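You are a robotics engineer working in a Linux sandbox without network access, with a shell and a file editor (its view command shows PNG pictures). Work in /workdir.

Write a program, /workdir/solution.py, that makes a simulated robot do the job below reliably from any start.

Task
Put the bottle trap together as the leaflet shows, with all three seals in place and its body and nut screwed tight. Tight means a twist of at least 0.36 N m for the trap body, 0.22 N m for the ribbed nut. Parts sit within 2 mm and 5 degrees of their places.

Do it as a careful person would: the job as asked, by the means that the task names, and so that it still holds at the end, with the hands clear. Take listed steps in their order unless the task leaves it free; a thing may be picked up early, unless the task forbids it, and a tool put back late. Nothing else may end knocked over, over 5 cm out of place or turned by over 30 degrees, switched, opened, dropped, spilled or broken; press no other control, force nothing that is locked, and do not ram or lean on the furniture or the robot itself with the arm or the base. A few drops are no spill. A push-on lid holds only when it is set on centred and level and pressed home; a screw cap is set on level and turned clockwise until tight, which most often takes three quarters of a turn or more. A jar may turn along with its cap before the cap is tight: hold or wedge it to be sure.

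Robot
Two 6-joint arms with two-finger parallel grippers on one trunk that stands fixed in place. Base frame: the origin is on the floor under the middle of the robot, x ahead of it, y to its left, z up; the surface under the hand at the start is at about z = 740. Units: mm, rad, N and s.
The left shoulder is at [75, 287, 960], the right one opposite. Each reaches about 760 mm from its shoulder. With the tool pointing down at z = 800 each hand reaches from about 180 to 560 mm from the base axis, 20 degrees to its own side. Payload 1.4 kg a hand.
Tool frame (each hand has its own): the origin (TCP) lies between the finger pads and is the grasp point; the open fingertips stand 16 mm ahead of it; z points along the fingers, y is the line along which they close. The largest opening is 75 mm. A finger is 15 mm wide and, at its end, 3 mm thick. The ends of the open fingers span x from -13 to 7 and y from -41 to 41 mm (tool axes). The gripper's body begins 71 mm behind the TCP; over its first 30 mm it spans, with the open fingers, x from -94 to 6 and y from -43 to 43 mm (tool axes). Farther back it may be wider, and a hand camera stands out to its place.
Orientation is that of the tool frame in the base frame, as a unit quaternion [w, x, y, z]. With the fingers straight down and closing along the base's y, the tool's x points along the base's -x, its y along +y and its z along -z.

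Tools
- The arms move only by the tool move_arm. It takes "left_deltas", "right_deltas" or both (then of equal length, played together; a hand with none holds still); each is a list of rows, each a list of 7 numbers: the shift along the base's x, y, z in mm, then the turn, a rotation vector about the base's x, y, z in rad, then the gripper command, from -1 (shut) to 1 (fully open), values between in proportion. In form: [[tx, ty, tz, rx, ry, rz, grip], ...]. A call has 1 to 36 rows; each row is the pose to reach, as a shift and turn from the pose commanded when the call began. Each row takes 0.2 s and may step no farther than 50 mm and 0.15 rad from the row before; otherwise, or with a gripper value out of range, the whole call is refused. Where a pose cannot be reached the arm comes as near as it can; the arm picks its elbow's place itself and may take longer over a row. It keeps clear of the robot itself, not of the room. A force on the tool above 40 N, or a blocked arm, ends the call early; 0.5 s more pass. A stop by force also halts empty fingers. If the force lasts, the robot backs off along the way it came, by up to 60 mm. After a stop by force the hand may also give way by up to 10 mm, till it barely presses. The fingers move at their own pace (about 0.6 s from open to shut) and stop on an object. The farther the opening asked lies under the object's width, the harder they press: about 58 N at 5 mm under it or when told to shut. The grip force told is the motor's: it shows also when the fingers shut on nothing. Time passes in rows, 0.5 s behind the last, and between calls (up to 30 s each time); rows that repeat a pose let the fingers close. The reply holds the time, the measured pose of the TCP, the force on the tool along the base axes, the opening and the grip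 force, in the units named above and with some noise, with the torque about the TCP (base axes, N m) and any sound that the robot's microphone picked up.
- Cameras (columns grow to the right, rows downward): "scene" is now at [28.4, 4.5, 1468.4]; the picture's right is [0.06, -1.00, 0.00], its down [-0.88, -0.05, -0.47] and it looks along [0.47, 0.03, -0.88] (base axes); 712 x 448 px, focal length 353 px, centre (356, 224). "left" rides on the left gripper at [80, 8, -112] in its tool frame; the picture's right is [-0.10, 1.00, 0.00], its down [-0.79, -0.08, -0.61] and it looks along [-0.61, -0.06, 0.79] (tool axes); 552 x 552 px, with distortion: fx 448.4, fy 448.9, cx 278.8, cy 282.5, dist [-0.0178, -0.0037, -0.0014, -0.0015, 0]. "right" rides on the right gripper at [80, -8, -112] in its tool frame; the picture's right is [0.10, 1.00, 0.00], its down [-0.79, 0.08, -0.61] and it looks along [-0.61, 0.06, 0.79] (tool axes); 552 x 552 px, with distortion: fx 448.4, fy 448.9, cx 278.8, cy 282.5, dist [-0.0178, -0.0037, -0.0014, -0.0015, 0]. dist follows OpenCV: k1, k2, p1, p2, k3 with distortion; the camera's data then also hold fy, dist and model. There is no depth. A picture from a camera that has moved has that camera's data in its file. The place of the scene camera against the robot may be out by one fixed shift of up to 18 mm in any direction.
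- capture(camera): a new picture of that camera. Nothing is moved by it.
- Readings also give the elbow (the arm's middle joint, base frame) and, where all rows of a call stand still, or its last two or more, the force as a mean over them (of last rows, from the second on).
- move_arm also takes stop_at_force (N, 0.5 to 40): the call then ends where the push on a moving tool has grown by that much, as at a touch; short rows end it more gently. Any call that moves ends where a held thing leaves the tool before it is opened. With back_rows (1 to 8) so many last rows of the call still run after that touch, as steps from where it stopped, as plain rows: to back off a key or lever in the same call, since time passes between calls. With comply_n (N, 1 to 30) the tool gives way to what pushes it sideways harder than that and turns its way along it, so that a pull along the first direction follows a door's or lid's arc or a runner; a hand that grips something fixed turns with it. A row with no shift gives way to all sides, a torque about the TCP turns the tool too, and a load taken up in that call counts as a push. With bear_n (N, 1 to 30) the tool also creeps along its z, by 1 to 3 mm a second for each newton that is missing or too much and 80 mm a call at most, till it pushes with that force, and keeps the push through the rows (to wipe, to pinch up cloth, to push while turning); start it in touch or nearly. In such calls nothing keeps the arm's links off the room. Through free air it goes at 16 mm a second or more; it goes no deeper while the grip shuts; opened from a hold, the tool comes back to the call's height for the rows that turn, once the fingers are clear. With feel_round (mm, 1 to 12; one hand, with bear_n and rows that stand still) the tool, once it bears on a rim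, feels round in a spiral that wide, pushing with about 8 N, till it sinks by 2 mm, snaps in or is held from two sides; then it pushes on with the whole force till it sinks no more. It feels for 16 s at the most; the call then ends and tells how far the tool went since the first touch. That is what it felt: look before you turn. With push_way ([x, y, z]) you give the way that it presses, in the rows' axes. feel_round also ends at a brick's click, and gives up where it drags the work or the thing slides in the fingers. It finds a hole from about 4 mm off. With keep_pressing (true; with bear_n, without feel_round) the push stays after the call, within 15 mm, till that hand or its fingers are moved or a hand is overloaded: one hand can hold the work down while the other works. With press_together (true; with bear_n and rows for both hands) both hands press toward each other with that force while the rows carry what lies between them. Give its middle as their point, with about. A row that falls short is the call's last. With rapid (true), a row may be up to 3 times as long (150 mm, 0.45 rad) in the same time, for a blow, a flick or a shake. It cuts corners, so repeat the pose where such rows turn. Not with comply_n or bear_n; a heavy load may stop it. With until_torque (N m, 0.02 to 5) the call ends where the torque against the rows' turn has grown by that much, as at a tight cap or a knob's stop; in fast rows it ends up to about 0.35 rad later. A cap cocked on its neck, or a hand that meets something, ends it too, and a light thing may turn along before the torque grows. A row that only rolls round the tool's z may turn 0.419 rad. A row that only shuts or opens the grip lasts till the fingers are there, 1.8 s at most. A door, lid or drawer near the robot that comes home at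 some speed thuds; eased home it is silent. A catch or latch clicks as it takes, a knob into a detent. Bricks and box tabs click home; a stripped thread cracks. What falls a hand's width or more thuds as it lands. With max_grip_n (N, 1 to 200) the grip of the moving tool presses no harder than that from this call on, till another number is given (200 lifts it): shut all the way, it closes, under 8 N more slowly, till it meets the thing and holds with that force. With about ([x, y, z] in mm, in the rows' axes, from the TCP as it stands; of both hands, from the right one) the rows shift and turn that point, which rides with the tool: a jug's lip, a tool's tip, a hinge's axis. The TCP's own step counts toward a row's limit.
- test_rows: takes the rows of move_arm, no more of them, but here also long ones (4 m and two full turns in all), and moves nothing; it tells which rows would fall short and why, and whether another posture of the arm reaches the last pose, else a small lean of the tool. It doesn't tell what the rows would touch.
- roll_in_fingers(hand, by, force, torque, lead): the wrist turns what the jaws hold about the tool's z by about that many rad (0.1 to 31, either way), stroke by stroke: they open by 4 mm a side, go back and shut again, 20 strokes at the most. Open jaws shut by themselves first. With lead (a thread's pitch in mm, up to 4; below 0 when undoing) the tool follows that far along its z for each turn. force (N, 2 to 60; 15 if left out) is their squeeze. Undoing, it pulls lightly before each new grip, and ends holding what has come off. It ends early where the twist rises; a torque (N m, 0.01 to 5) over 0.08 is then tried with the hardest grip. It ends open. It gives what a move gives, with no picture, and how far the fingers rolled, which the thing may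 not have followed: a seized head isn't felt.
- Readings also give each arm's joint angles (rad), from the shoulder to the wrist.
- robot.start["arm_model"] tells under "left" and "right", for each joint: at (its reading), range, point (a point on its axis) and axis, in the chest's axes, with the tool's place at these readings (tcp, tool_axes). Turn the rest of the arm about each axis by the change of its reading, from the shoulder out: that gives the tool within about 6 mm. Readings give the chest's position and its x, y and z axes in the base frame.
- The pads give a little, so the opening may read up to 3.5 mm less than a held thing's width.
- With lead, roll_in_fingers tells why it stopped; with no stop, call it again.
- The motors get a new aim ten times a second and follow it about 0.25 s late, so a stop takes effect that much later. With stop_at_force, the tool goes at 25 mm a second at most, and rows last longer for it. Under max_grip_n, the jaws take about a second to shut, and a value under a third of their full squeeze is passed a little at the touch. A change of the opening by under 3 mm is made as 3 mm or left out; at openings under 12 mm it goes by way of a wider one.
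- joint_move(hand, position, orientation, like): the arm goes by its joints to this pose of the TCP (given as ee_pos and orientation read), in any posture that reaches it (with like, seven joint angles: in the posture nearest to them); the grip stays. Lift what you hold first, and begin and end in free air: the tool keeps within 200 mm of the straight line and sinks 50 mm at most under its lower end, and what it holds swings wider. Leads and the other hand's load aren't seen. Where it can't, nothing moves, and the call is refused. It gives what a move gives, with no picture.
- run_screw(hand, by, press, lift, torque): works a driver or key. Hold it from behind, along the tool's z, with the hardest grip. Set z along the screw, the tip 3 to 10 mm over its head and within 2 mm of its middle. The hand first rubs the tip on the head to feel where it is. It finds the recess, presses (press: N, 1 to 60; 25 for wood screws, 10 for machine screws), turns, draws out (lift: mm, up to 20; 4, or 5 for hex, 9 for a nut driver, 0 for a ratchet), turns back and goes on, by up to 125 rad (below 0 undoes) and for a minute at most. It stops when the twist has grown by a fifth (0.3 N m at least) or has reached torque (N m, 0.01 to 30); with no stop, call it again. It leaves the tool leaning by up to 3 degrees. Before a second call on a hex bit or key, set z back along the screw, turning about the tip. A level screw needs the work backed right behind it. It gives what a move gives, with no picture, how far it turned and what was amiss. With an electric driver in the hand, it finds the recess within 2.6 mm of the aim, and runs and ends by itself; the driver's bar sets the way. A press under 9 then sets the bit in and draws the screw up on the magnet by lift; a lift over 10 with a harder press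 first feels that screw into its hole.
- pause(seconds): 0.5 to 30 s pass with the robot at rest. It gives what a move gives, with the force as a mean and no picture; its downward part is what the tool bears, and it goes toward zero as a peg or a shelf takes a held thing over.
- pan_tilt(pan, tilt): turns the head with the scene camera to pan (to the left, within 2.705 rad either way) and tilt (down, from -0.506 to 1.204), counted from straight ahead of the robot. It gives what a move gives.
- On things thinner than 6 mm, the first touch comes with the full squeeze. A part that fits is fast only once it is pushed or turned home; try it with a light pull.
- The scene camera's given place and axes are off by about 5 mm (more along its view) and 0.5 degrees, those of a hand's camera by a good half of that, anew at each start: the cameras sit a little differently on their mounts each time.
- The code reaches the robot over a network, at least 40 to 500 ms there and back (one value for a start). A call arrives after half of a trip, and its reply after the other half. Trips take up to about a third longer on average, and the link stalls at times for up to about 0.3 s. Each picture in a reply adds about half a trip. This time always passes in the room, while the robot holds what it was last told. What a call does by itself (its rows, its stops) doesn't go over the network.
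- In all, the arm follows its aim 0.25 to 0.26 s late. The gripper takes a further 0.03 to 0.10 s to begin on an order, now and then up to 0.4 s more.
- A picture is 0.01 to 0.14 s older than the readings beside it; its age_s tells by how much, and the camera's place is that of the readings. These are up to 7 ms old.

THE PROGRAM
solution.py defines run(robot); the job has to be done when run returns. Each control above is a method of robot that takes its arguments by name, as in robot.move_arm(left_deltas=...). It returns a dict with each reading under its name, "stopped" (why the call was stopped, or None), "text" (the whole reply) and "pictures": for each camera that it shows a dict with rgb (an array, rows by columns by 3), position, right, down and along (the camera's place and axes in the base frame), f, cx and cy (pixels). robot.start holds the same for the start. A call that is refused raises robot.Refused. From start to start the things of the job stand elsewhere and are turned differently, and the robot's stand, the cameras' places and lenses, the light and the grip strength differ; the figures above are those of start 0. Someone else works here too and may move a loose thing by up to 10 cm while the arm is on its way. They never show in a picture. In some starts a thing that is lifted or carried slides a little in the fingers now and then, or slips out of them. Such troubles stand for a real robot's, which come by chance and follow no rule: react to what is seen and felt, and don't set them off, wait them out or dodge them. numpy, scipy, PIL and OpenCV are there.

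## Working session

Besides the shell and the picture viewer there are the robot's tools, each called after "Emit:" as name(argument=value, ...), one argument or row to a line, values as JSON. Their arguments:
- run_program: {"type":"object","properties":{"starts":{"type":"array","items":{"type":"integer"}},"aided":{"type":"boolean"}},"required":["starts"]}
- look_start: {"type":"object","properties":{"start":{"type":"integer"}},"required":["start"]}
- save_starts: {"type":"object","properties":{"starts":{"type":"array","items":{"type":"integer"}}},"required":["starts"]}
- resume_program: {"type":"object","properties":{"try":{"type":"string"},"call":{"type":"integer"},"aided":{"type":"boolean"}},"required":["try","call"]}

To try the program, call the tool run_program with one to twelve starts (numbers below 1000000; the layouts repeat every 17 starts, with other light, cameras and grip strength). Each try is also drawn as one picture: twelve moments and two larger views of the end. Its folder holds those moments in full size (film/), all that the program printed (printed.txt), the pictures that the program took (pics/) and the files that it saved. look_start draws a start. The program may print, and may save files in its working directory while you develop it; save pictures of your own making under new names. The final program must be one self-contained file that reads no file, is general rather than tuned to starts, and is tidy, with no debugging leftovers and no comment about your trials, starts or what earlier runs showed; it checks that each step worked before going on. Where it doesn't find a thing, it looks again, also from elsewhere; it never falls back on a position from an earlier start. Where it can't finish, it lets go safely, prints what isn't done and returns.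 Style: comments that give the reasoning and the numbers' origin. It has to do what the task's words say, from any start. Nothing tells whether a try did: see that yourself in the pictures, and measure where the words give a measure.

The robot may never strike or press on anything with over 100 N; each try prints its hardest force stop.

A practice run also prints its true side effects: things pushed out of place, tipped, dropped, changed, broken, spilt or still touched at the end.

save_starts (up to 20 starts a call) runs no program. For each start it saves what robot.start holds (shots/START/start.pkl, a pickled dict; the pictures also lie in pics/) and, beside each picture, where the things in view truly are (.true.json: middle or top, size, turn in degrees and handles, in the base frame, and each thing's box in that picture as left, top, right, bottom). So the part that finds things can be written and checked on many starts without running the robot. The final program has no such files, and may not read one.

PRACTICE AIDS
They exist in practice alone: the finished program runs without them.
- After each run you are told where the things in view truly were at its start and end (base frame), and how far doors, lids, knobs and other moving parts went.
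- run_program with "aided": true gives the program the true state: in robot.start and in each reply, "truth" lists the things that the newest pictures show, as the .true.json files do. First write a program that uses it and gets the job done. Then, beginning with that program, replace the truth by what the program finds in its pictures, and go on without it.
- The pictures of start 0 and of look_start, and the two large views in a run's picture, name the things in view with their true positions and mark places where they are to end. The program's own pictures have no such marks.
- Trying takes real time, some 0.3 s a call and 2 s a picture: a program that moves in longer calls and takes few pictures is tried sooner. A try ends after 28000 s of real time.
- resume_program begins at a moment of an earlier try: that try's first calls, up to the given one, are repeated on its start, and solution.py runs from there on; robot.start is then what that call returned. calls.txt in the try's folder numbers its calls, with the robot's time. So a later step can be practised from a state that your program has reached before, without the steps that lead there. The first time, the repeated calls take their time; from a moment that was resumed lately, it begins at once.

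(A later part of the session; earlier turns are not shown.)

```bash
cd /workdir; ls; ls src dev runs; cat src/a_head.py src/b_shapes.py
```

```text
dev
pics
runs
shots
solution.py
src
start0
dev:
base0.py
base1.py
batch.pkl
batch.py
batch2.pkl
caminit.pkl
kd.pkl
kin.py
kitfits.pkl
off.py
t1.py
t2.py
t3.py
t4.py
t5.py
t6.py
vis0.py

runs:
002_start1
003_start3
004_start1
005_start12
006_start12

src:
a_head.py
b_shapes.py
c_vision.py
d_arm.py
"""Assemble the bottle trap."""
import cv2
import numpy as np
from scipy.spatial.transform import Rotation

# Units: mm, rad, N. A pose is a 4 x 4 matrix; a "nudge" is a shift and a rotation vector in its own axes.
X, Y, Z = np.eye(3)
DEG = np.pi / 180
TABLE = 740.0             # given by the task
BOARD_TOP = TABLE + 10.0  # the parts board is 10 mm thick


def turn(vector):
    return cv2.Rodrigues(np.asarray(vector, float))[0]


def turn_of(matrix):
    return cv2.Rodrigues(np.ascontiguousarray(matrix[:3, :3]))[0].ravel()


def pose(shift=(0, 0, 0), rotation=np.eye(3)):
    result = np.eye(4)
    result[:3, :3], result[:3, 3] = rotation, shift
    return result


def inv(T):
    return pose(-T[:3, :3].T @ T[:3, 3], T[:3, :3].T)


def nudge(d):
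    return pose(d[:3], turn(d[3:]))


def gap(A, B):
    """The nudge that takes pose A to pose B."""
    D = inv(A) @ B
    return np.r_[D[:3, 3], turn_of(D)]


def moved(T, points):
    return points @ T[:3, :3].T + T[:3, 3]


def unit(v):
    return v / np.maximum(np.linalg.norm(v, axis=-1, keepdims=True), 1e-9)


def angle_between(a, b):
    return float(np.arccos(np.clip(unit(a) @ unit(b), -1, 1)))


def swing(a, b):
    """The smallest rotation that takes direction a to direction b."""
    axis = np.cross(a, b)
    if np.linalg.norm(axis) < 1e-9 and a @ b < 0:
        axis = np.cross(a, [0.6, 0.48, 0.64])
    return turn(unit(axis) * angle_between(a, b))


# ---------------------------------------------------------------------------------------------------------------
# Shapes. Each lists its edges as rows of (point, tangent, outward direction); an edge that is only a crease has
# no outward direction.

class Lathe:
    """A solid of revolution about z, from its closed (radius, height) outline, counter-clockwise."""

    def __init__(self, outline, frame=np.eye(4), smooth=False):
        self.frame, self.smooth = frame, smooth
        self.start = np.array(outline, float)
        self.run = np.roll(self.start, -1, axis=0) - self.start
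        self.normal = unit(self.run[:, ::-1] * [1, -1])

    def edges(self, eye, step):
        eye = moved(inv(self.frame), eye)
        away, bearing = np.hypot(eye[0], eye[1]), np.arctan2(eye[1], eye[0])
        rows = [np.zeros((0, 9))]
        for k, ((r, z), normal, run) in enumerate(zip(self.start, self.normal, self.run)):
            before = self.normal[k - 1]
            if r > 0:
                a = bearing + np.linspace(0, 2 * np.pi, int(2 * np.pi * r / step) + 4, endpoint=False)
                c, s = np.cos(a), np.sin(a)
                seen = [n[0] * (away * np.cos(a - bearing) - r) + n[1] * (eye[2] - z) > 0 for n in (before, normal)]
                rim = seen[0] != seen[1]
                crease = seen[0] & seen[1] & (before @ normal < 0.8) & (not self.smooth)
                out = unit(before + normal)
                rows.append(np.c_[r * c, r * s, z + 0 * a, -s, c, 0 * a,
                                  np.c_[out[0] * c, out[0] * s, out[1] + 0 * a] * rim[:, None]][rim | crease])
            # The two lines where the cone of this segment turns away from the eye.
            limb = (normal[0] * r + normal[1] * (z - eye[2])) / (normal[0] * away + 1e-9)
            count = int(np.hypot(*run) / step + 0.5)
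            if abs(limb) < 1 and normal[0] > 0.1 and count:
                along = [r, z] + (np.arange(count)[:, None] + 0.5) / count * run
                for a in bearing + np.array([1, -1]) * np.arccos(limb):
                    spin = np.array([[np.cos(a), np.sin(a), 0], [0, 0, 1]])
                    rows.append(np.c_[along @ spin, np.tile(np.r_[unit(run) @ spin, normal @ spin], (count, 1))])
        rows = np.vstack(rows).reshape(-1, 3, 3) @ self.frame[:3, :3].T
        rows[:, 0] += self.frame[:3, 3]
        return rows

    def cuts(self, starts, ends):
        """Which of the segments from starts to ends pass through the surface."""
        P = moved(inv(self.frame), starts)
        D = moved(inv(self.frame), ends) - P
        (r0, z0), (dr, dz) = self.start.T, self.run.T
        # On a cone dz * radius = u + v t, which squared is a quadratic in t.
        u, v = dz * r0 + dr * (P[:, 2:] - z0), dr * D[:, 2:]
        flat = [np.sum(a[:, :2] * b[:, :2], axis=1, keepdims=True) for a, b in ((D, D), (P, D), (P, P))]
        a, b, c = dz ** 2 * flat[0] - v * v, dz ** 2 * flat[1] - u * v, dz ** 2 * flat[2] - u * u
        root = np.sqrt(np.maximum(b * b - a * c, 0))
        hit = np.zeros(len(P), bool)
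        for sign in (1, -1):
            t = (-b + sign * root) / np.where(np.abs(a) > 1e-9, a, 1e-9)
            r = np.sqrt(np.maximum((flat[0] * t + 2 * flat[1]) * t + flat[2], 0)) - r0
            z = P[:, 2:] + t * D[:, 2:] - z0
            share = (r * dr + z * dz) / (dr * dr + dz * dz)
            on_cone = np.abs(r * self.normal[:, 0] + z * self.normal[:, 1]) < 0.01
            hit |= (on_cone & (t > 0) & (t < 1) & (share >= 0) & (share <= 1)).any(axis=1)
        return hit


def line_edges(corners, outward, step):
    """Edge rows along a polyline."""
    rows = []
    for a, b in zip(corners[:-1], corners[1:]):
        a, b = np.array(a, float), np.array(b, float)
        count = max(1, int(np.linalg.norm(b - a) / step))
        rows += [[a + (b - a) * (k + 0.5) / count, unit(b - a), outward] for k in range(count)]
    return np.array(rows, float)


class Part:
    """A rigid thing made of lathes. Its origin lies on its axis at half height; z points up when it is fitted."""

    def __init__(self, paint, *lathes):
        self.paint, self.lathes = paint, lathes
        self.radius, self.half = lathes[0].start.max(axis=0)
        self.reach = max(np.linalg.norm(lathe.start, axis=1).max() for lathe in lathes)

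    def cuts(self, starts, ends):
        return np.any([lathe.cuts(starts, ends) for lathe in self.lathes], axis=0)

    def edges(self, eye, step):
        """The edges that the eye sees, and the paint to look for at each."""
        rows = np.vstack([lathe.edges(eye, step) for lathe in self.lathes])
        sight = unit(eye - rows[:, 0])
        clear = rows[:, 0] + 0.3 * rows[:, 2] + 0.5 * sight
        seen = ~self.cuts(clear, eye[None])
        if self.paint != "plain":  # colour changes only where something else lies behind the edge
            seen &= rows[:, 2].any(axis=1) & ~self.cuts(clear, clear - 150 * sight)
        return rows[seen], np.full(seen.sum(), self.paint)


class Board:
    """The parts board with its rails and pegs; origin in the middle of its top, x along its length."""
    HALF = np.array([280.0, 135.0])
    CORNER = 15.0
    # Rails: middle x, middle y, half length; each is 4 mm wide and 9 mm high.
    RAILS = [(-130.0, -50.0, 34.0), (-100.0, -50.0, 34.0), (95.5, -50.0, 23.5), (114.5, -50.0, 23.5),
             (185.0, -50.0, 24.0), (205.0, -50.0, 24.0)]
    PEGS = [(-110.5, 65.0), (205.0, 50.0)]
    PEG = [(0, 0), (11.5, 0), (11.5, 14), (0, 14)]

    def __init__(self):
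        self.pegs = [Lathe(self.PEG, pose([x, y, 0])) for x, y in self.PEGS]

    def edges(self, eye, step):
        sides = []
        for out, along in ((X, Y), (-X, Y), (Y, X), (-Y, X)):
            middle = out * np.r_[self.HALF, 0]
            end = along * (np.r_[self.HALF, 0] - self.CORNER)
            if (eye - middle) @ out > 0:  # this side faces the eye, so the wood ends at its foot
                middle = middle - (BOARD_TOP - TABLE) * Z
            sides.append(line_edges([middle - end, middle + end], out, 4.0))
        fittings = [peg.edges(eye, 2.5) for peg in self.pegs]
        fittings = [rows[rows[:, 2].any(axis=1) & (rows[:, 0, 2] > 5)] for rows in fittings]
        for x, y, half in self.RAILS:
            for side in (1, -1):
                fittings.append(line_edges([(x + 2 * side, y - half, 9), (x + 2 * side, y + half, 9)], side * X, 4.0))
                fittings.append(line_edges([(x - 1, y + half * side, 9), (x + 1, y + half * side, 9)], side * Y, 1.0))
        sides, fittings = np.vstack(sides), np.vstack(fittings)
        return np.vstack([sides, fittings]), np.array(["wood"] * len(sides) + ["light"] * len(fittings))


class Fingers:
    """The outline of both fingers as the hand's own camera sees it, in tool axes."""
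    # (x, distance outward from the pad, z), triangulated from pictures at several openings.
    PAD_SIDE = [(5.5, 0.1, 15), (-6, 0.1, 15), (-16.5, 0.2, 3.5), (-27.5, 0.8, -8), (-37.5, 1.4, -20)]
    BACK_SIDE = [(6, 2.7, 15), (6, 4.1, 8), (6, 5.4, 0), (6, 7.4, -11), (6, 12, -24), (6, 17.2, -38)]

    def __init__(self, opening):
        self.opening = opening

    def place(self, points, side):
        return (np.array(points, float) + Y * self.opening / 2) * [1, side, 1]

    def edges(self, eye, step):
        rows = []
        for side in (1, -1):
            rows.append(line_edges(self.place(self.PAD_SIDE, side), -side * Y, 1.5))
            rows.append(line_edges(self.place(self.BACK_SIDE, side), side * Y, 1.5))
            rows.append(line_edges(self.place([(6, 0.8, 15.5), (6, 2.0, 15.5)], side), Z, 0.3))
        rows = np.vstack(rows)
        return rows, np.full(len(rows), "black")

    def shadow(self):
        """Polygons that cover the fingers and the carriage behind them."""
        outline = self.PAD_SIDE + [(-60, 2, -40), (-60, 30, -65), (6, 30, -65), (6, 26, -55)] + self.BACK_SIDE[::-1]
        carriage = [(-4, -90, -61), (-4, 90, -61), (-4, 90, -90), (-4, -90, -90)]
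        return [self.place(outline, 1), self.place(outline, -1), np.array(carriage, float)]


class Group:
    """Shapes at fixed poses to each other, fitted as one."""

    def __init__(self, members):
        self.members = members
        self.solids = [(shape, T) for shape, T in members if isinstance(shape, Part)]
        self.reach = max(shape.reach + np.linalg.norm(T[:3, 3]) for shape, T in self.solids)

    def cuts(self, starts, ends, but=None):
        return np.any([shape.cuts(moved(inv(T), starts), moved(inv(T), ends))
                       for shape, T in self.solids if shape is not but] + [np.zeros(len(starts), bool)], axis=0)

    def edges(self, eye, step):
        found = []
        for shape, T in self.members:
            rows, paints = shape.edges(moved(inv(T), eye), step)
            rows = rows @ T[:3, :3].T
            rows[:, 0] += T[:3, 3]
            seen = ~self.cuts(rows[:, 0] + 0.7 * unit(eye - rows[:, 0]), eye[None], but=shape)
            found.append((rows[seen], paints[seen]))
        return tuple(np.concatenate(column) for column in zip(*found))


def ring_outline(radius, half_width, half_height):
    a = np.linspace(0, 2 * np.pi, 16, endpoint=False)
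    return np.c_[radius + half_width * np.cos(a), half_height * np.sin(a)]


# Outlines measured in close-up pictures of the parts.
PARTS = {
    "cup": Part("plain", Lathe([(0, -27), (25, -27), (27, -24), (27, 10), (30, 10), (30, 14), (26, 14), (26, 27),
                                (23.5, 27), (23.5, -24), (0, -24)])),
    "seal": Part("black", Lathe(ring_outline(28.25, 1.75, 1.75), smooth=True)),
    "body": Part("plain",
                 Lathe([(26.5, -41), (29.6, -41), (29.6, -31), (28, -27), (28, 21), (23, 26), (23, 41), (20, 41),
                        (20, 22), (25, 20), (25, -27), (26.5, -27)]),
                 Lathe([(17.5, 22), (17.5, 41), (21.5, 41), (21.5, 56), (16, 56), (16, 22)],
                       pose([0, 0, -1], turn(Y * np.pi / 2)))),
    "tube": Part("plain", Lathe([(14, -48.5), (16, -48.5), (16, 35), (19, 35), (19, 48.5), (16.5, 48.5), (16.5, 37),
                                 (14, 37)])),
    "cone": Part("red", Lathe([(17, -4), (19.5, -4), (22, 1), (22, 4), (17, 4)])),
    "nut": Part("plain", Lathe([(23.5, -9.5), (26.5, -9.5), (26.5, 9.5), (17.5, 9.5), (17.5, 6.5), (23.5, 6.5)])),
    "pipe": Part("plain", Lathe([(14, -41.5), (16, -41.5), (16, 30.5), (24, 30.5), (24, 41.5), (21.5, 41.5),
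                                 (21.5, 35.5), (14, 35.5)])),
    "washer": Part("blue", Lathe(ring_outline(17.25, 3.25, 2.0), smooth=True)),
}
BOARD = Board()
```

```bash
cd /workdir; cat src/c_vision.py src/d_arm.py; cat dev/base1.py; cat dev/off.py
```

```text
# ---------------------------------------------------------------------------------------------------------------
# Fitting a shape's edges to a picture.

class Picture:
    """A picture without lens distortion, with the layers in which each paint stands out."""
    BINS = 8  # edge directions per half turn

    def __init__(self, data):
        self.f, self.centre = data["f"], np.array([data["cx"], data["cy"]]) - 0.5
        rgb = data["rgb"].astype(np.float32)
        if "dist" in data:
            given = np.array([[self.f, 0, self.centre[0]], [0, data["fy"], self.centre[1]], [0, 0, 1]])
            ideal = np.array([[self.f, 0, self.centre[0]], [0, self.f, self.centre[1]], [0, 0, 1]])
            maps = cv2.initUndistortRectifyMap(given, np.array(data["dist"]), None, ideal, rgb.shape[1::-1],
                                               cv2.CV_32FC1)
            rgb = cv2.remap(rgb, *maps, cv2.INTER_CUBIC, borderMode=cv2.BORDER_REPLICATE)
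        self.rgb = np.maximum(cv2.GaussianBlur(rgb, (0, 0), 0.7), 0)
        self.size = np.array(rgb.shape[1::-1])
        self.free = np.zeros(rgb.shape[:2], np.uint8)
        self.free[6:-6, 6:-6] = 1
        self.slopes, self.maps = {}, {}

    def project(self, points):
        return self.f * points[..., :2] / np.maximum(points[..., 2:], 1.0) + self.centre

    def cover(self, polygons, margin):
        """Leave out what these polygons (camera axes) hide, and a margin in pixels round them."""
        for polygon in polygons:
            corners = np.clip(self.project(polygon), -5000, 5000).round().astype(np.int32)
            cv2.fillPoly(self.free, [corners], 0)
            cv2.polylines(self.free, [corners], True, 0, 2 * margin)

    def shows(self, pixels):
        u, v = np.moveaxis(np.clip(pixels.round(), 0, self.size - 1).astype(int), -1, 0)
        return self.free[v, u] > 0

    def slope(self, paint):
        """The gradient that points into a thing of this paint, relative to the brightness there, and the size
        at which it counts half: three times the picture's grain, and no less than a step of about 4 %."""
        if paint not in self.slopes:
            r, g, b = np.moveaxis(self.rgb, -1, 0)
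            grey = (r + 2 * g + b) / 4
            level = cv2.GaussianBlur(grey, (0, 0), 2.0) + 25
            layers = {"plain": [grey, r - b], "black": [-r], "light": [g], "red": [r - 1.5 * g], "blue": [b - r],
                      "wood": [np.log((r + 8) / (b + 8)) * 100]}[paint]
            slopes = [np.dstack([cv2.Sobel(layer, cv2.CV_32F, 1 - k, k) / 8 for k in (0, 1)]) for layer in layers]
            slope = slopes[0]
            if len(slopes) > 1:  # add a change of colour to one of brightness, whichever way they point
                slope = slope + slopes[1] * np.sign(np.sum(slope * slopes[1], axis=2, keepdims=True)) * 0.7
            slope = slope / (100 if paint == "wood" else level[..., None])
            least = {"plain": 0.012, "black": 0.04, "light": 0.025, "red": 0.04, "blue": 0.04, "wood": 0.05}[paint]
            self.slopes[paint] = slope, max(least, 3 * float(np.median(np.abs(slope[::5, ::5]))))
        return self.slopes[paint]

    def edge_map(self, paint):
        """Per direction, how clearly an edge runs within about 2 pixels, less what is usual round there."""
        if paint not in self.maps:
            slope, half = self.slope(paint)
            size = np.hypot(slope[..., 0], slope[..., 1])
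            clear = size ** 2 / (size ** 2 + (1.5 * half) ** 2)
            layers = []
            for a in np.arange(self.BINS if paint == "plain" else 2 * self.BINS) * np.pi / self.BINS:
                facing = (slope @ np.float32([np.cos(a), np.sin(a)])) / (size + 1e-6)
                facing = np.abs(facing) if paint == "plain" else facing
                layer = clear * np.clip((facing - 0.88) / 0.09, 0, 1)
                layer = cv2.GaussianBlur(cv2.dilate(cv2.blur(layer, (2, 2)), np.ones((3, 3))), (0, 0), 1.2)
                layers.append((layer - 0.6 * cv2.blur(layer, (21, 21))) * self.free)
            self.maps[paint] = np.array(layers * (2 if paint == "plain" else 1))
        return self.maps[paint]

    def support(self, pixels, inward, paints):
        """The edge map's value for each edge point; pixels may have further axes in front."""
        u, v = np.moveaxis(np.clip(pixels.round(), 0, self.size - 1).astype(int), -1, 0)
        bins = np.round(np.arctan2(inward[..., 1], inward[..., 0]) * self.BINS / np.pi).astype(int) % (2 * self.BINS)
        result = np.zeros(u.shape, np.float32)
        for paint in set(paints):
            mine = paints == paint
            result[..., mine] = self.edge_map(paint)[bins[..., mine], v[..., mine], u[..., mine]]
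        return result

    def peaks(self, pixels, inward, paints, reach):
        """Offsets along each normal at which an edge of the same direction crosses it, and how clear they are."""
        offsets = np.arange(-reach - 1, reach + 2, 1.0)
        along = inward[:, ::-1] * [1, -1]
        clear = np.zeros((len(pixels), len(offsets)))
        for paint in set(paints):
            mine = paints == paint
            slope, half = self.slope(paint)
            across = sideways = 0
            for shift in (-1.5, 0, 1.5):
                at = ((pixels + shift * along)[mine, None] + offsets[:, None] * inward[mine, None]).astype(np.float32)
                found = cv2.remap(slope, at[..., 0], at[..., 1], cv2.INTER_LINEAR)
                normal = np.sum(found * inward[mine, None], axis=2)
                across = across + (np.abs(normal) if paint == "plain" else normal) / 3
                sideways = sideways + np.abs(np.sum(found * along[mine, None], axis=2)) / 3
            clear[mine] = np.where(across > 1.5 * sideways, across, 0) / half
        before, here, after = clear[:, :-2], clear[:, 1:-1], clear[:, 2:]
        fine = 0.5 * (before - after) / np.minimum(before - 2 * here + after, -1e-6)
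        weight = np.where((here > before) & (here >= after), here ** 2 / (here ** 2 + 1), 0)
        best = np.argsort(-weight, axis=1)[:, :4]
        return (np.take_along_axis(offsets[1:-1] + np.clip(fine, -0.5, 0.5), best, axis=1),
                np.take_along_axis(weight, best, axis=1))


class Outline:
    """A shape's visible edges in a picture at pose T (camera axes), and how they move when T is nudged."""

    def __init__(self, picture, shape, T, blockers=(), cropped=True):
        eye = inv(T)[:3, 3]
        rows, paints = shape.edges(eye, max(1.0, 4 * np.linalg.norm(eye) / picture.f))
        self.whole = len(rows)
        points = moved(T, rows[:, 0])
        keep = points[:, 2] > 30
        if cropped:
            keep &= picture.shows(picture.project(points))
        for other, place in blockers:
            nearest = np.linalg.norm(np.cross(unit(points), place[:3, 3]), axis=1)
            test = keep & (nearest < other.reach)
            if test.any():
                keep[test] = ~other.cuts(moved(inv(place), points[test] - 0.7 * unit(points[test])), inv(place)[None, :3, 3])
        self.rows, self.paints, points = rows[keep], paints[keep], points[keep]
        self.pixels = picture.project(points)
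        lens = np.zeros((len(points), 2, 3))
        lens[:, 0, 0] = lens[:, 1, 1] = 1
        lens[:, :, 2] = -points[:, :2] / points[:, 2:]
        lens = (lens * picture.f / points[:, 2:, None]) @ T[:3, :3]
        self.flow = np.concatenate([lens, np.cross(self.rows[:, :1], lens)], axis=2)
        tangent, outward = (np.einsum("nij,nj->ni", lens, self.rows[:, k]) for k in (1, 2))
        self.inward = unit(tangent[:, ::-1] * [1, -1])
        self.inward[np.sum(self.inward * outward, axis=1) > 0] *= -1
        self.rate = np.einsum("ni,nij->nj", self.inward, self.flow)


class Fit:
    """A shape's pose in camera axes, fitted to the picture from a start, under a Gaussian prior."""
    PIXEL_NOISE = 0.8  # of one edge point; twice what is seen, because neighbours err alike

    def __init__(self, picture, shape, start, prior, spread, blockers=(), rounds=(6, 4, 3)):
        self.pose, self.quality, self.count, self.share = start, 0.0, 0, 0.0
        self.info, self.pull, self.surprise = np.zeros((6, 6)), np.zeros(6), 0.0
        prior_info = np.linalg.inv(spread)
        for reach in rounds:
            outline = Outline(picture, shape, self.pose, blockers)
            self.count, self.share = len(outline.pixels), len(outline.pixels) / max(outline.whole, 1)
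            if self.count < 12:
                self.quality = 0.0
                return
            offsets, clear = picture.peaks(outline.pixels, outline.inward, outline.paints, reach)
            home, d = gap(self.pose, prior), np.zeros(6)
            # Soft assignment of edges, with a tolerance that shrinks; 0.15 stands for "no edge here".
            for tolerance in np.geomspace(reach / 2, 0.8, 8):
                belief = clear * np.exp(-0.5 * ((offsets - (outline.rate @ d)[:, None]) / tolerance) ** 2)
                total = belief.sum(axis=1)
                target, weight = np.sum(belief * offsets, axis=1) / (total + 1e-9), total / (total + 0.15)
                weighted = outline.rate.T * weight / max(self.PIXEL_NOISE, tolerance) ** 2
                self.info = weighted @ outline.rate
                d = np.linalg.solve(self.info + prior_info, weighted @ target + prior_info @ home)
            self.pull = weighted @ (target - outline.rate @ d)
            self.pose = self.pose @ nudge(d)
            self.quality = float(belief.max(axis=1).mean())
            self.outline, self.miss, self.weight = outline, target - outline.rate @ d, weight
        home = gap(self.pose, prior)
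        self.surprise = float(home @ prior_info @ home)


def match(picture, shape, prior, spread, blockers=()):
    """The best Fit within a prior. Where that leaves the edges several pixels of play, poses drawn from it are
    first tried against the edge maps, and the best ones bred, so that the fit starts at the right edges."""
    outline = Outline(picture, shape, prior, blockers)
    starts = [prior]
    if len(outline.pixels) >= 12:
        few = slice(None, None, len(outline.pixels) // 150 + 1)
        flow, root = outline.flow[few], np.linalg.cholesky(spread)
        play = np.sqrt(np.mean(np.sum((flow @ root) ** 2, axis=(1, 2))))
        if play > 1.5:
            random = np.random.default_rng(0)
            draws = 1.3 * random.standard_normal((int(np.clip(12 * play ** 2, 400, 8000)), 6))
            for scatter in (6, 3, 1.5, 0):
                pixels = outline.pixels[few] + np.moveaxis(flow @ root @ draws.T, 2, 0)
                score = picture.support(pixels, outline.inward[few], outline.paints[few]).mean(axis=1)
                draws = draws[np.argsort(0.004 * np.sum(draws ** 2, axis=1) - score)[:40]]
                if scatter:
                    children = np.repeat(draws, 20, axis=0)
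                    draws = np.vstack([draws, children + min(0.7, scatter / play) * random.standard_normal(children.shape)])
            chosen = [np.zeros(6)]
            for draw in draws:
                apart = [np.sqrt(np.mean((outline.rate @ root @ (draw - other)) ** 2)) for other in chosen]
                if min(apart) > 2 and len(chosen) < 4:
                    chosen.append(draw)
            starts = [prior @ nudge(root @ draw) for draw in chosen]
    fits = [Fit(picture, shape, start, prior, spread, blockers) for start in starts]
    most = max(fit.count for fit in fits) + 1
    return max(fits, key=lambda fit: fit.quality * np.sqrt(fit.count / most) - 0.003 * fit.surprise)


# ---------------------------------------------------------------------------------------------------------------
# The arms' kinematics.

DOWN = np.diag([-1.0, 1.0, -1.0])  # fingers straight down, closing along the base's y
JOINTS = [0, 1, 3, 4, 5, 6]        # the readings list seven joints; the third does not exist


class Kinematics:
    def __init__(self, model, chest):
        self.at, self.range = np.array(model["at"])[JOINTS], np.array(model["range"])[JOINTS]
        self.points = moved(chest, np.array(model["point"])[JOINTS])
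        self.axes = unit(np.array(model["axis"])[JOINTS] @ chest[:3, :3].T)
        self.tool = chest @ pose(model["tcp"], Rotation.from_matrix(np.array(model["tool_axes"]).T).as_matrix())
        self.cross = np.array([np.cross(axis, np.eye(3)).T for axis in self.axes])

    def forward(self, q):
        """Tool poses, joint points and joint axes for joint angles (..., 6)."""
        change = (np.asarray(q) - self.at)[..., None, None]
        turns = np.eye(3) + np.sin(change) * self.cross + (1 - np.cos(change)) * (self.cross @ self.cross)
        links = np.zeros(turns.shape[:-2] + (4, 4))
        links[..., :3, :3], links[..., 3, 3] = turns, 1
        links[..., :3, 3] = self.points - (turns @ self.points[..., None])[..., 0]
        for k in range(1, 6):
            links[..., k, :, :] = links[..., k - 1, :, :] @ links[..., k, :, :]
        points = (links[..., :3, :3] @ self.points[..., None])[..., 0] + links[..., :3, 3]
        return links[..., 5, :, :] @ self.tool, points, (links[..., :3, :3] @ self.axes[..., None])[..., 0]


import numpy as np, cv2, pickle, time
from scipy.spatial.transform import Rotation as Rot
DOWN=np.array([[-1.,0,0],[0,1,0],[0,0,-1]])
def q2R(q): return Rot.from_quat([q[1],q[2],q[3],q[0]]).as_matrix()
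def rv(v): return cv2.Rodrigues(np.array(v,float))[0]
def Rz(a): return rv([0,0,a])
def Ry(a): return rv([0,a,0])
def Rx(a): return rv([a,0,0])
def logR(R): return Rot.from_matrix(R).as_rotvec()
LIM=np.array([[-2.58309, 3.01942], [-1.53589, 2.05949], [0.03491, 3.05433], [-1.53589, 1.53589], [0.03491, 3.10669], [-2.05949, 2.05949]])
Q0=np.array([0,0,np.pi/2,np.pi/2,np.pi/2,0])
def geo(h):
    s=1 if h=='left' else -1
    P=np.array([[60,300*s,919.1],[80,300*s,960],[80,300*s,1224],[325,300*s,1284],[364.5,300*s,1210],[325,300*s,1174.7]])
    A=np.array([[0,0,-s],[0,1,0],[0,1,0],[0,1,0],[s,0,0],[0,0,s]],float)
    return P,A,np.array([281,300*s,1043.7])
def fk(h,q,full=False):
    P,A,t=geo(h); R=np.eye(3); o=np.zeros(3); Ps=[];As=[]
    for i in range(6):
        Ps.append(R@P[i]+o); As.append(R@A[i])
        E=rv(A[i]*(q[i]-Q0[i])); o=o+R@(P[i]-E@P[i]); R=R@E
    return (R@t+o,R@DOWN,np.array(Ps),np.array(As)) if full else (R@t+o,R@DOWN)
def ik(h,p,R,q=None):
    q=np.array([0.3,0.4,1.6,1.1,1.57,0.] if q is None else q,float)
    for it in range(60):
        t,Q,P,A=fk(h,q,True)
        e=np.r_[(p-t)/200,logR(R@Q.T)]
        if np.linalg.norm(e)<1e-4: return q
        Jm=np.r_[np.cross(A,t-P).T/200,A.T]
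        d=np.linalg.solve(Jm.T@Jm+1e-4*np.eye(6),Jm.T@e)
        q=np.clip(q+d*min(1,0.4/np.abs(d).max()),LIM[:,0]+.005,LIM[:,1]-.005)
    return None
class B:
    def __init__(s,robot):
        s.r=robot; s.last=robot.start
        s.cmd={h:(np.array(s.last[h+'_ee_pos'],float),q2R(s.last[h+'_orientation'])) for h in('left','right')}
        s.g={'left':1.,'right':1.}
        s.n=0; s.truth={}; s.note(s.last); s.t0=time.time()
    def note(s,r):
        for t in r.get('truth',[]): s.truth[t['name']]=t
    def pose(s,h): return np.array(s.last[h+'_ee_pos'],float),q2R(s.last[h+'_orientation'])
    def q(s,h): return np.array(s.last[h+'_joint angles'])[[0,1,3,4,5,6]]
    def go(s,h,p=None,R=None,g=None,step=40,astep=0.14,hold=0,**kw):
        p0,R0=s.cmd[h]; p=np.array(p0 if p is None else p,float)
        if R is None:R=R0
        if g is None:g=s.g[h]
        w=logR(R@R0.T); d=p-p0
        n=int(max(1,np.ceil(np.linalg.norm(d)/step),np.ceil(np.linalg.norm(w)/astep)))
        rows=[list(map(float,np.r_[d*k/n,w*k/n,g])) for k in range(1,n+1)]
        rows+= [rows[-1]]*hold
        s.last=s.r.move_arm(**{h+'_deltas':rows},**kw)
        s.cmd[h]=(p,R); s.g[h]=g
        s.show(h,kw)
        return s.last
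    def show(s,h,kw=''):
        q,Q=s.pose(h); p,R=s.cmd[h]
        print('%.0f/%.0f'%(s.last['time_s'],time.time()-s.t0),h,np.round(p,1),'err',np.round(q-p,1),np.round(np.degrees(logR(Q@R.T)),1),'F',s.last[h+'_ft_force'],s.last[h+'_moment'],'w',s.last[h+'_grip_width'],s.last[h+'_finger_force'],s.last['stopped'],kw or '')
        ex=[l for l in s.last['text'].split('\n') if not l.startswith(('left_','right_','chest','head','time_s','left joints','right joints'))]
        if ex: print('   ',ex)
    def cap(s,c,tag=''):
        r=s.r.capture(camera=c)
        s.n+=1; s.note(r)
        pickle.dump(dict(r,state=s.last,cmd=dict(s.cmd)),open(f'cap_{s.n:03d}_{c}{tag}.pkl','wb'))
        return r
def path(b,h,p,R,g=None,hold=2):
    b.calls=getattr(b,'calls',0)+1
    assert b.calls<150
    q0=ik(h,*b.cmd[h],b.q(h)); q1=ik(h,p,R,q0)
    assert q0 is not None and q1 is not None
    n=int(np.ceil(np.abs(q1-q0).max()/0.2))+1
    while True:
        P=[fk(h,q0+(q1-q0)*k/n) for k in range(n+1)]
        if all(np.linalg.norm(P[k][0]-P[k-1][0])<48 and np.linalg.norm(logR(P[k][1]@P[k-1][1].T))<0.14 for k in range(1,n+1)): break
        n+=1
    P=P[1:]+[P[-1]]*hold
    if g is not None: b.g[h]=g
    while P:
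        p0,R0=b.cmd[h]; part=P[:14] if len(P)>17 else P; P=P[len(part):]
        b.last=b.r.move_arm(**{h+'_deltas':[list(map(float,np.r_[a-p0,logR(A@R0.T),b.g[h]])) for a,A in part]})
        b.cmd[h]=part[-1]; b.show(h)
        assert 'reach' not in b.last['text'] and not b.last['stopped']
    return True
def okq(q,m=0.08): return q is not None and (q>LIM[:,0]+m).all() and (q<LIM[:,1]-m).all() and 0.4<q[4]<2.7
import sys,pickle,glob,time
exec(''.join(open(f'/workdir/src/{n}.py').read() for n in ('a_head','b_shapes','c_vision')))
np.set_printoptions(precision=2,suppress=True,linewidth=170)
NAMES={'trap cup':'cup','cup seal':'seal','trap body':'body','dip tube':'tube','cone washer':'cone','ribbed nut':'nut','inlet pipe':'pipe','flat washer':'washer','trap parts board':'board'}
def q2R(q): return Rotation.from_quat([q[1],q[2],q[3],q[0]]).as_matrix()
def camT(p): return pose(p['position'],Rotation.from_matrix(np.c_[p['right'],p['down'],p['along']]).as_matrix())
def mount(h):
    s=1 if h=='left' else -1
    return pose([80,8*s,-112],Rotation.from_matrix(np.array([[-.1*s,1,0],[-.79,-.08*s,-.61],[-.61,-.06*s,.79]]).T).as_matrix())
def load(f):
    d=pickle.load(open(f,'rb')); c=list(d['pictures'])[0]; p=d['pictures'][c]
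    P=Picture(p); P.cam=c; P.T=camT(p); P.state=d['state']; P.raw=p['rgb']; P.file=f
    P.truth={NAMES[t['name']]:t for t in d.get('truth',[]) if t['name'] in NAMES}
    if c!='scene':
        P.cover([moved(inv(mount(c)),g) for g in Fingers(P.state[c+'_grip_width']).shadow()],10)
        P.q=np.array(P.state[c+'_joint angles'])[[0,1,3,4,5,6]]
    return P
def truepose(n,t):
    if n=='board': return pose(t['centre'][:2]+[750],turn(Z*t['yaw']*DEG))
    if n=='body':
        R=turn(Z*t['yaw']*DEG)@turn(X*t['tilt']*DEG); return pose(t['centre']-13.5*R[:,0],R)
    return pose(t['centre'],turn(Z*t['yaw']*DEG)@turn(X*t['tilt']*DEG))
def adj(T):
    A=np.zeros((6,6)); R=T[:3,:3]; A[:3,:3]=A[3:,3:]=R; A[:3,3:]=np.cross(T[:3,3],R.T).T; return A
def draw(im,o,k=1,w=None,off=(0,0),col=(0,255,0)):
    for i,(u,v) in enumerate(o.pixels):
        c=col if w is None or w[i]>.4 else (255,0,255)
        cv2.circle(im,(int(round((u-off[0]+.5)*k-.5)),int(round((v-off[1]+.5)*k-.5))),0 if k<2 else 1,c,-1)
def sheet(ims,n,name):
    ims=list(ims)
    while len(ims)%n: ims.append(ims[0]*0)
    cv2.imwrite('/workdir/pics/'+name,np.vstack([np.hstack(ims[i:i+n]) for i in range(0,len(ims),n)])[:,:,::-1].astype(np.uint8))
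exec(open('/workdir/src/d_arm.py').read())
_s=pickle.load(open('/workdir/shots/0/start.pkl','rb'))
KIN={h:Kinematics(_s['arm_model'][h],pose([0,0,960])) for h in ('left','right')}
```

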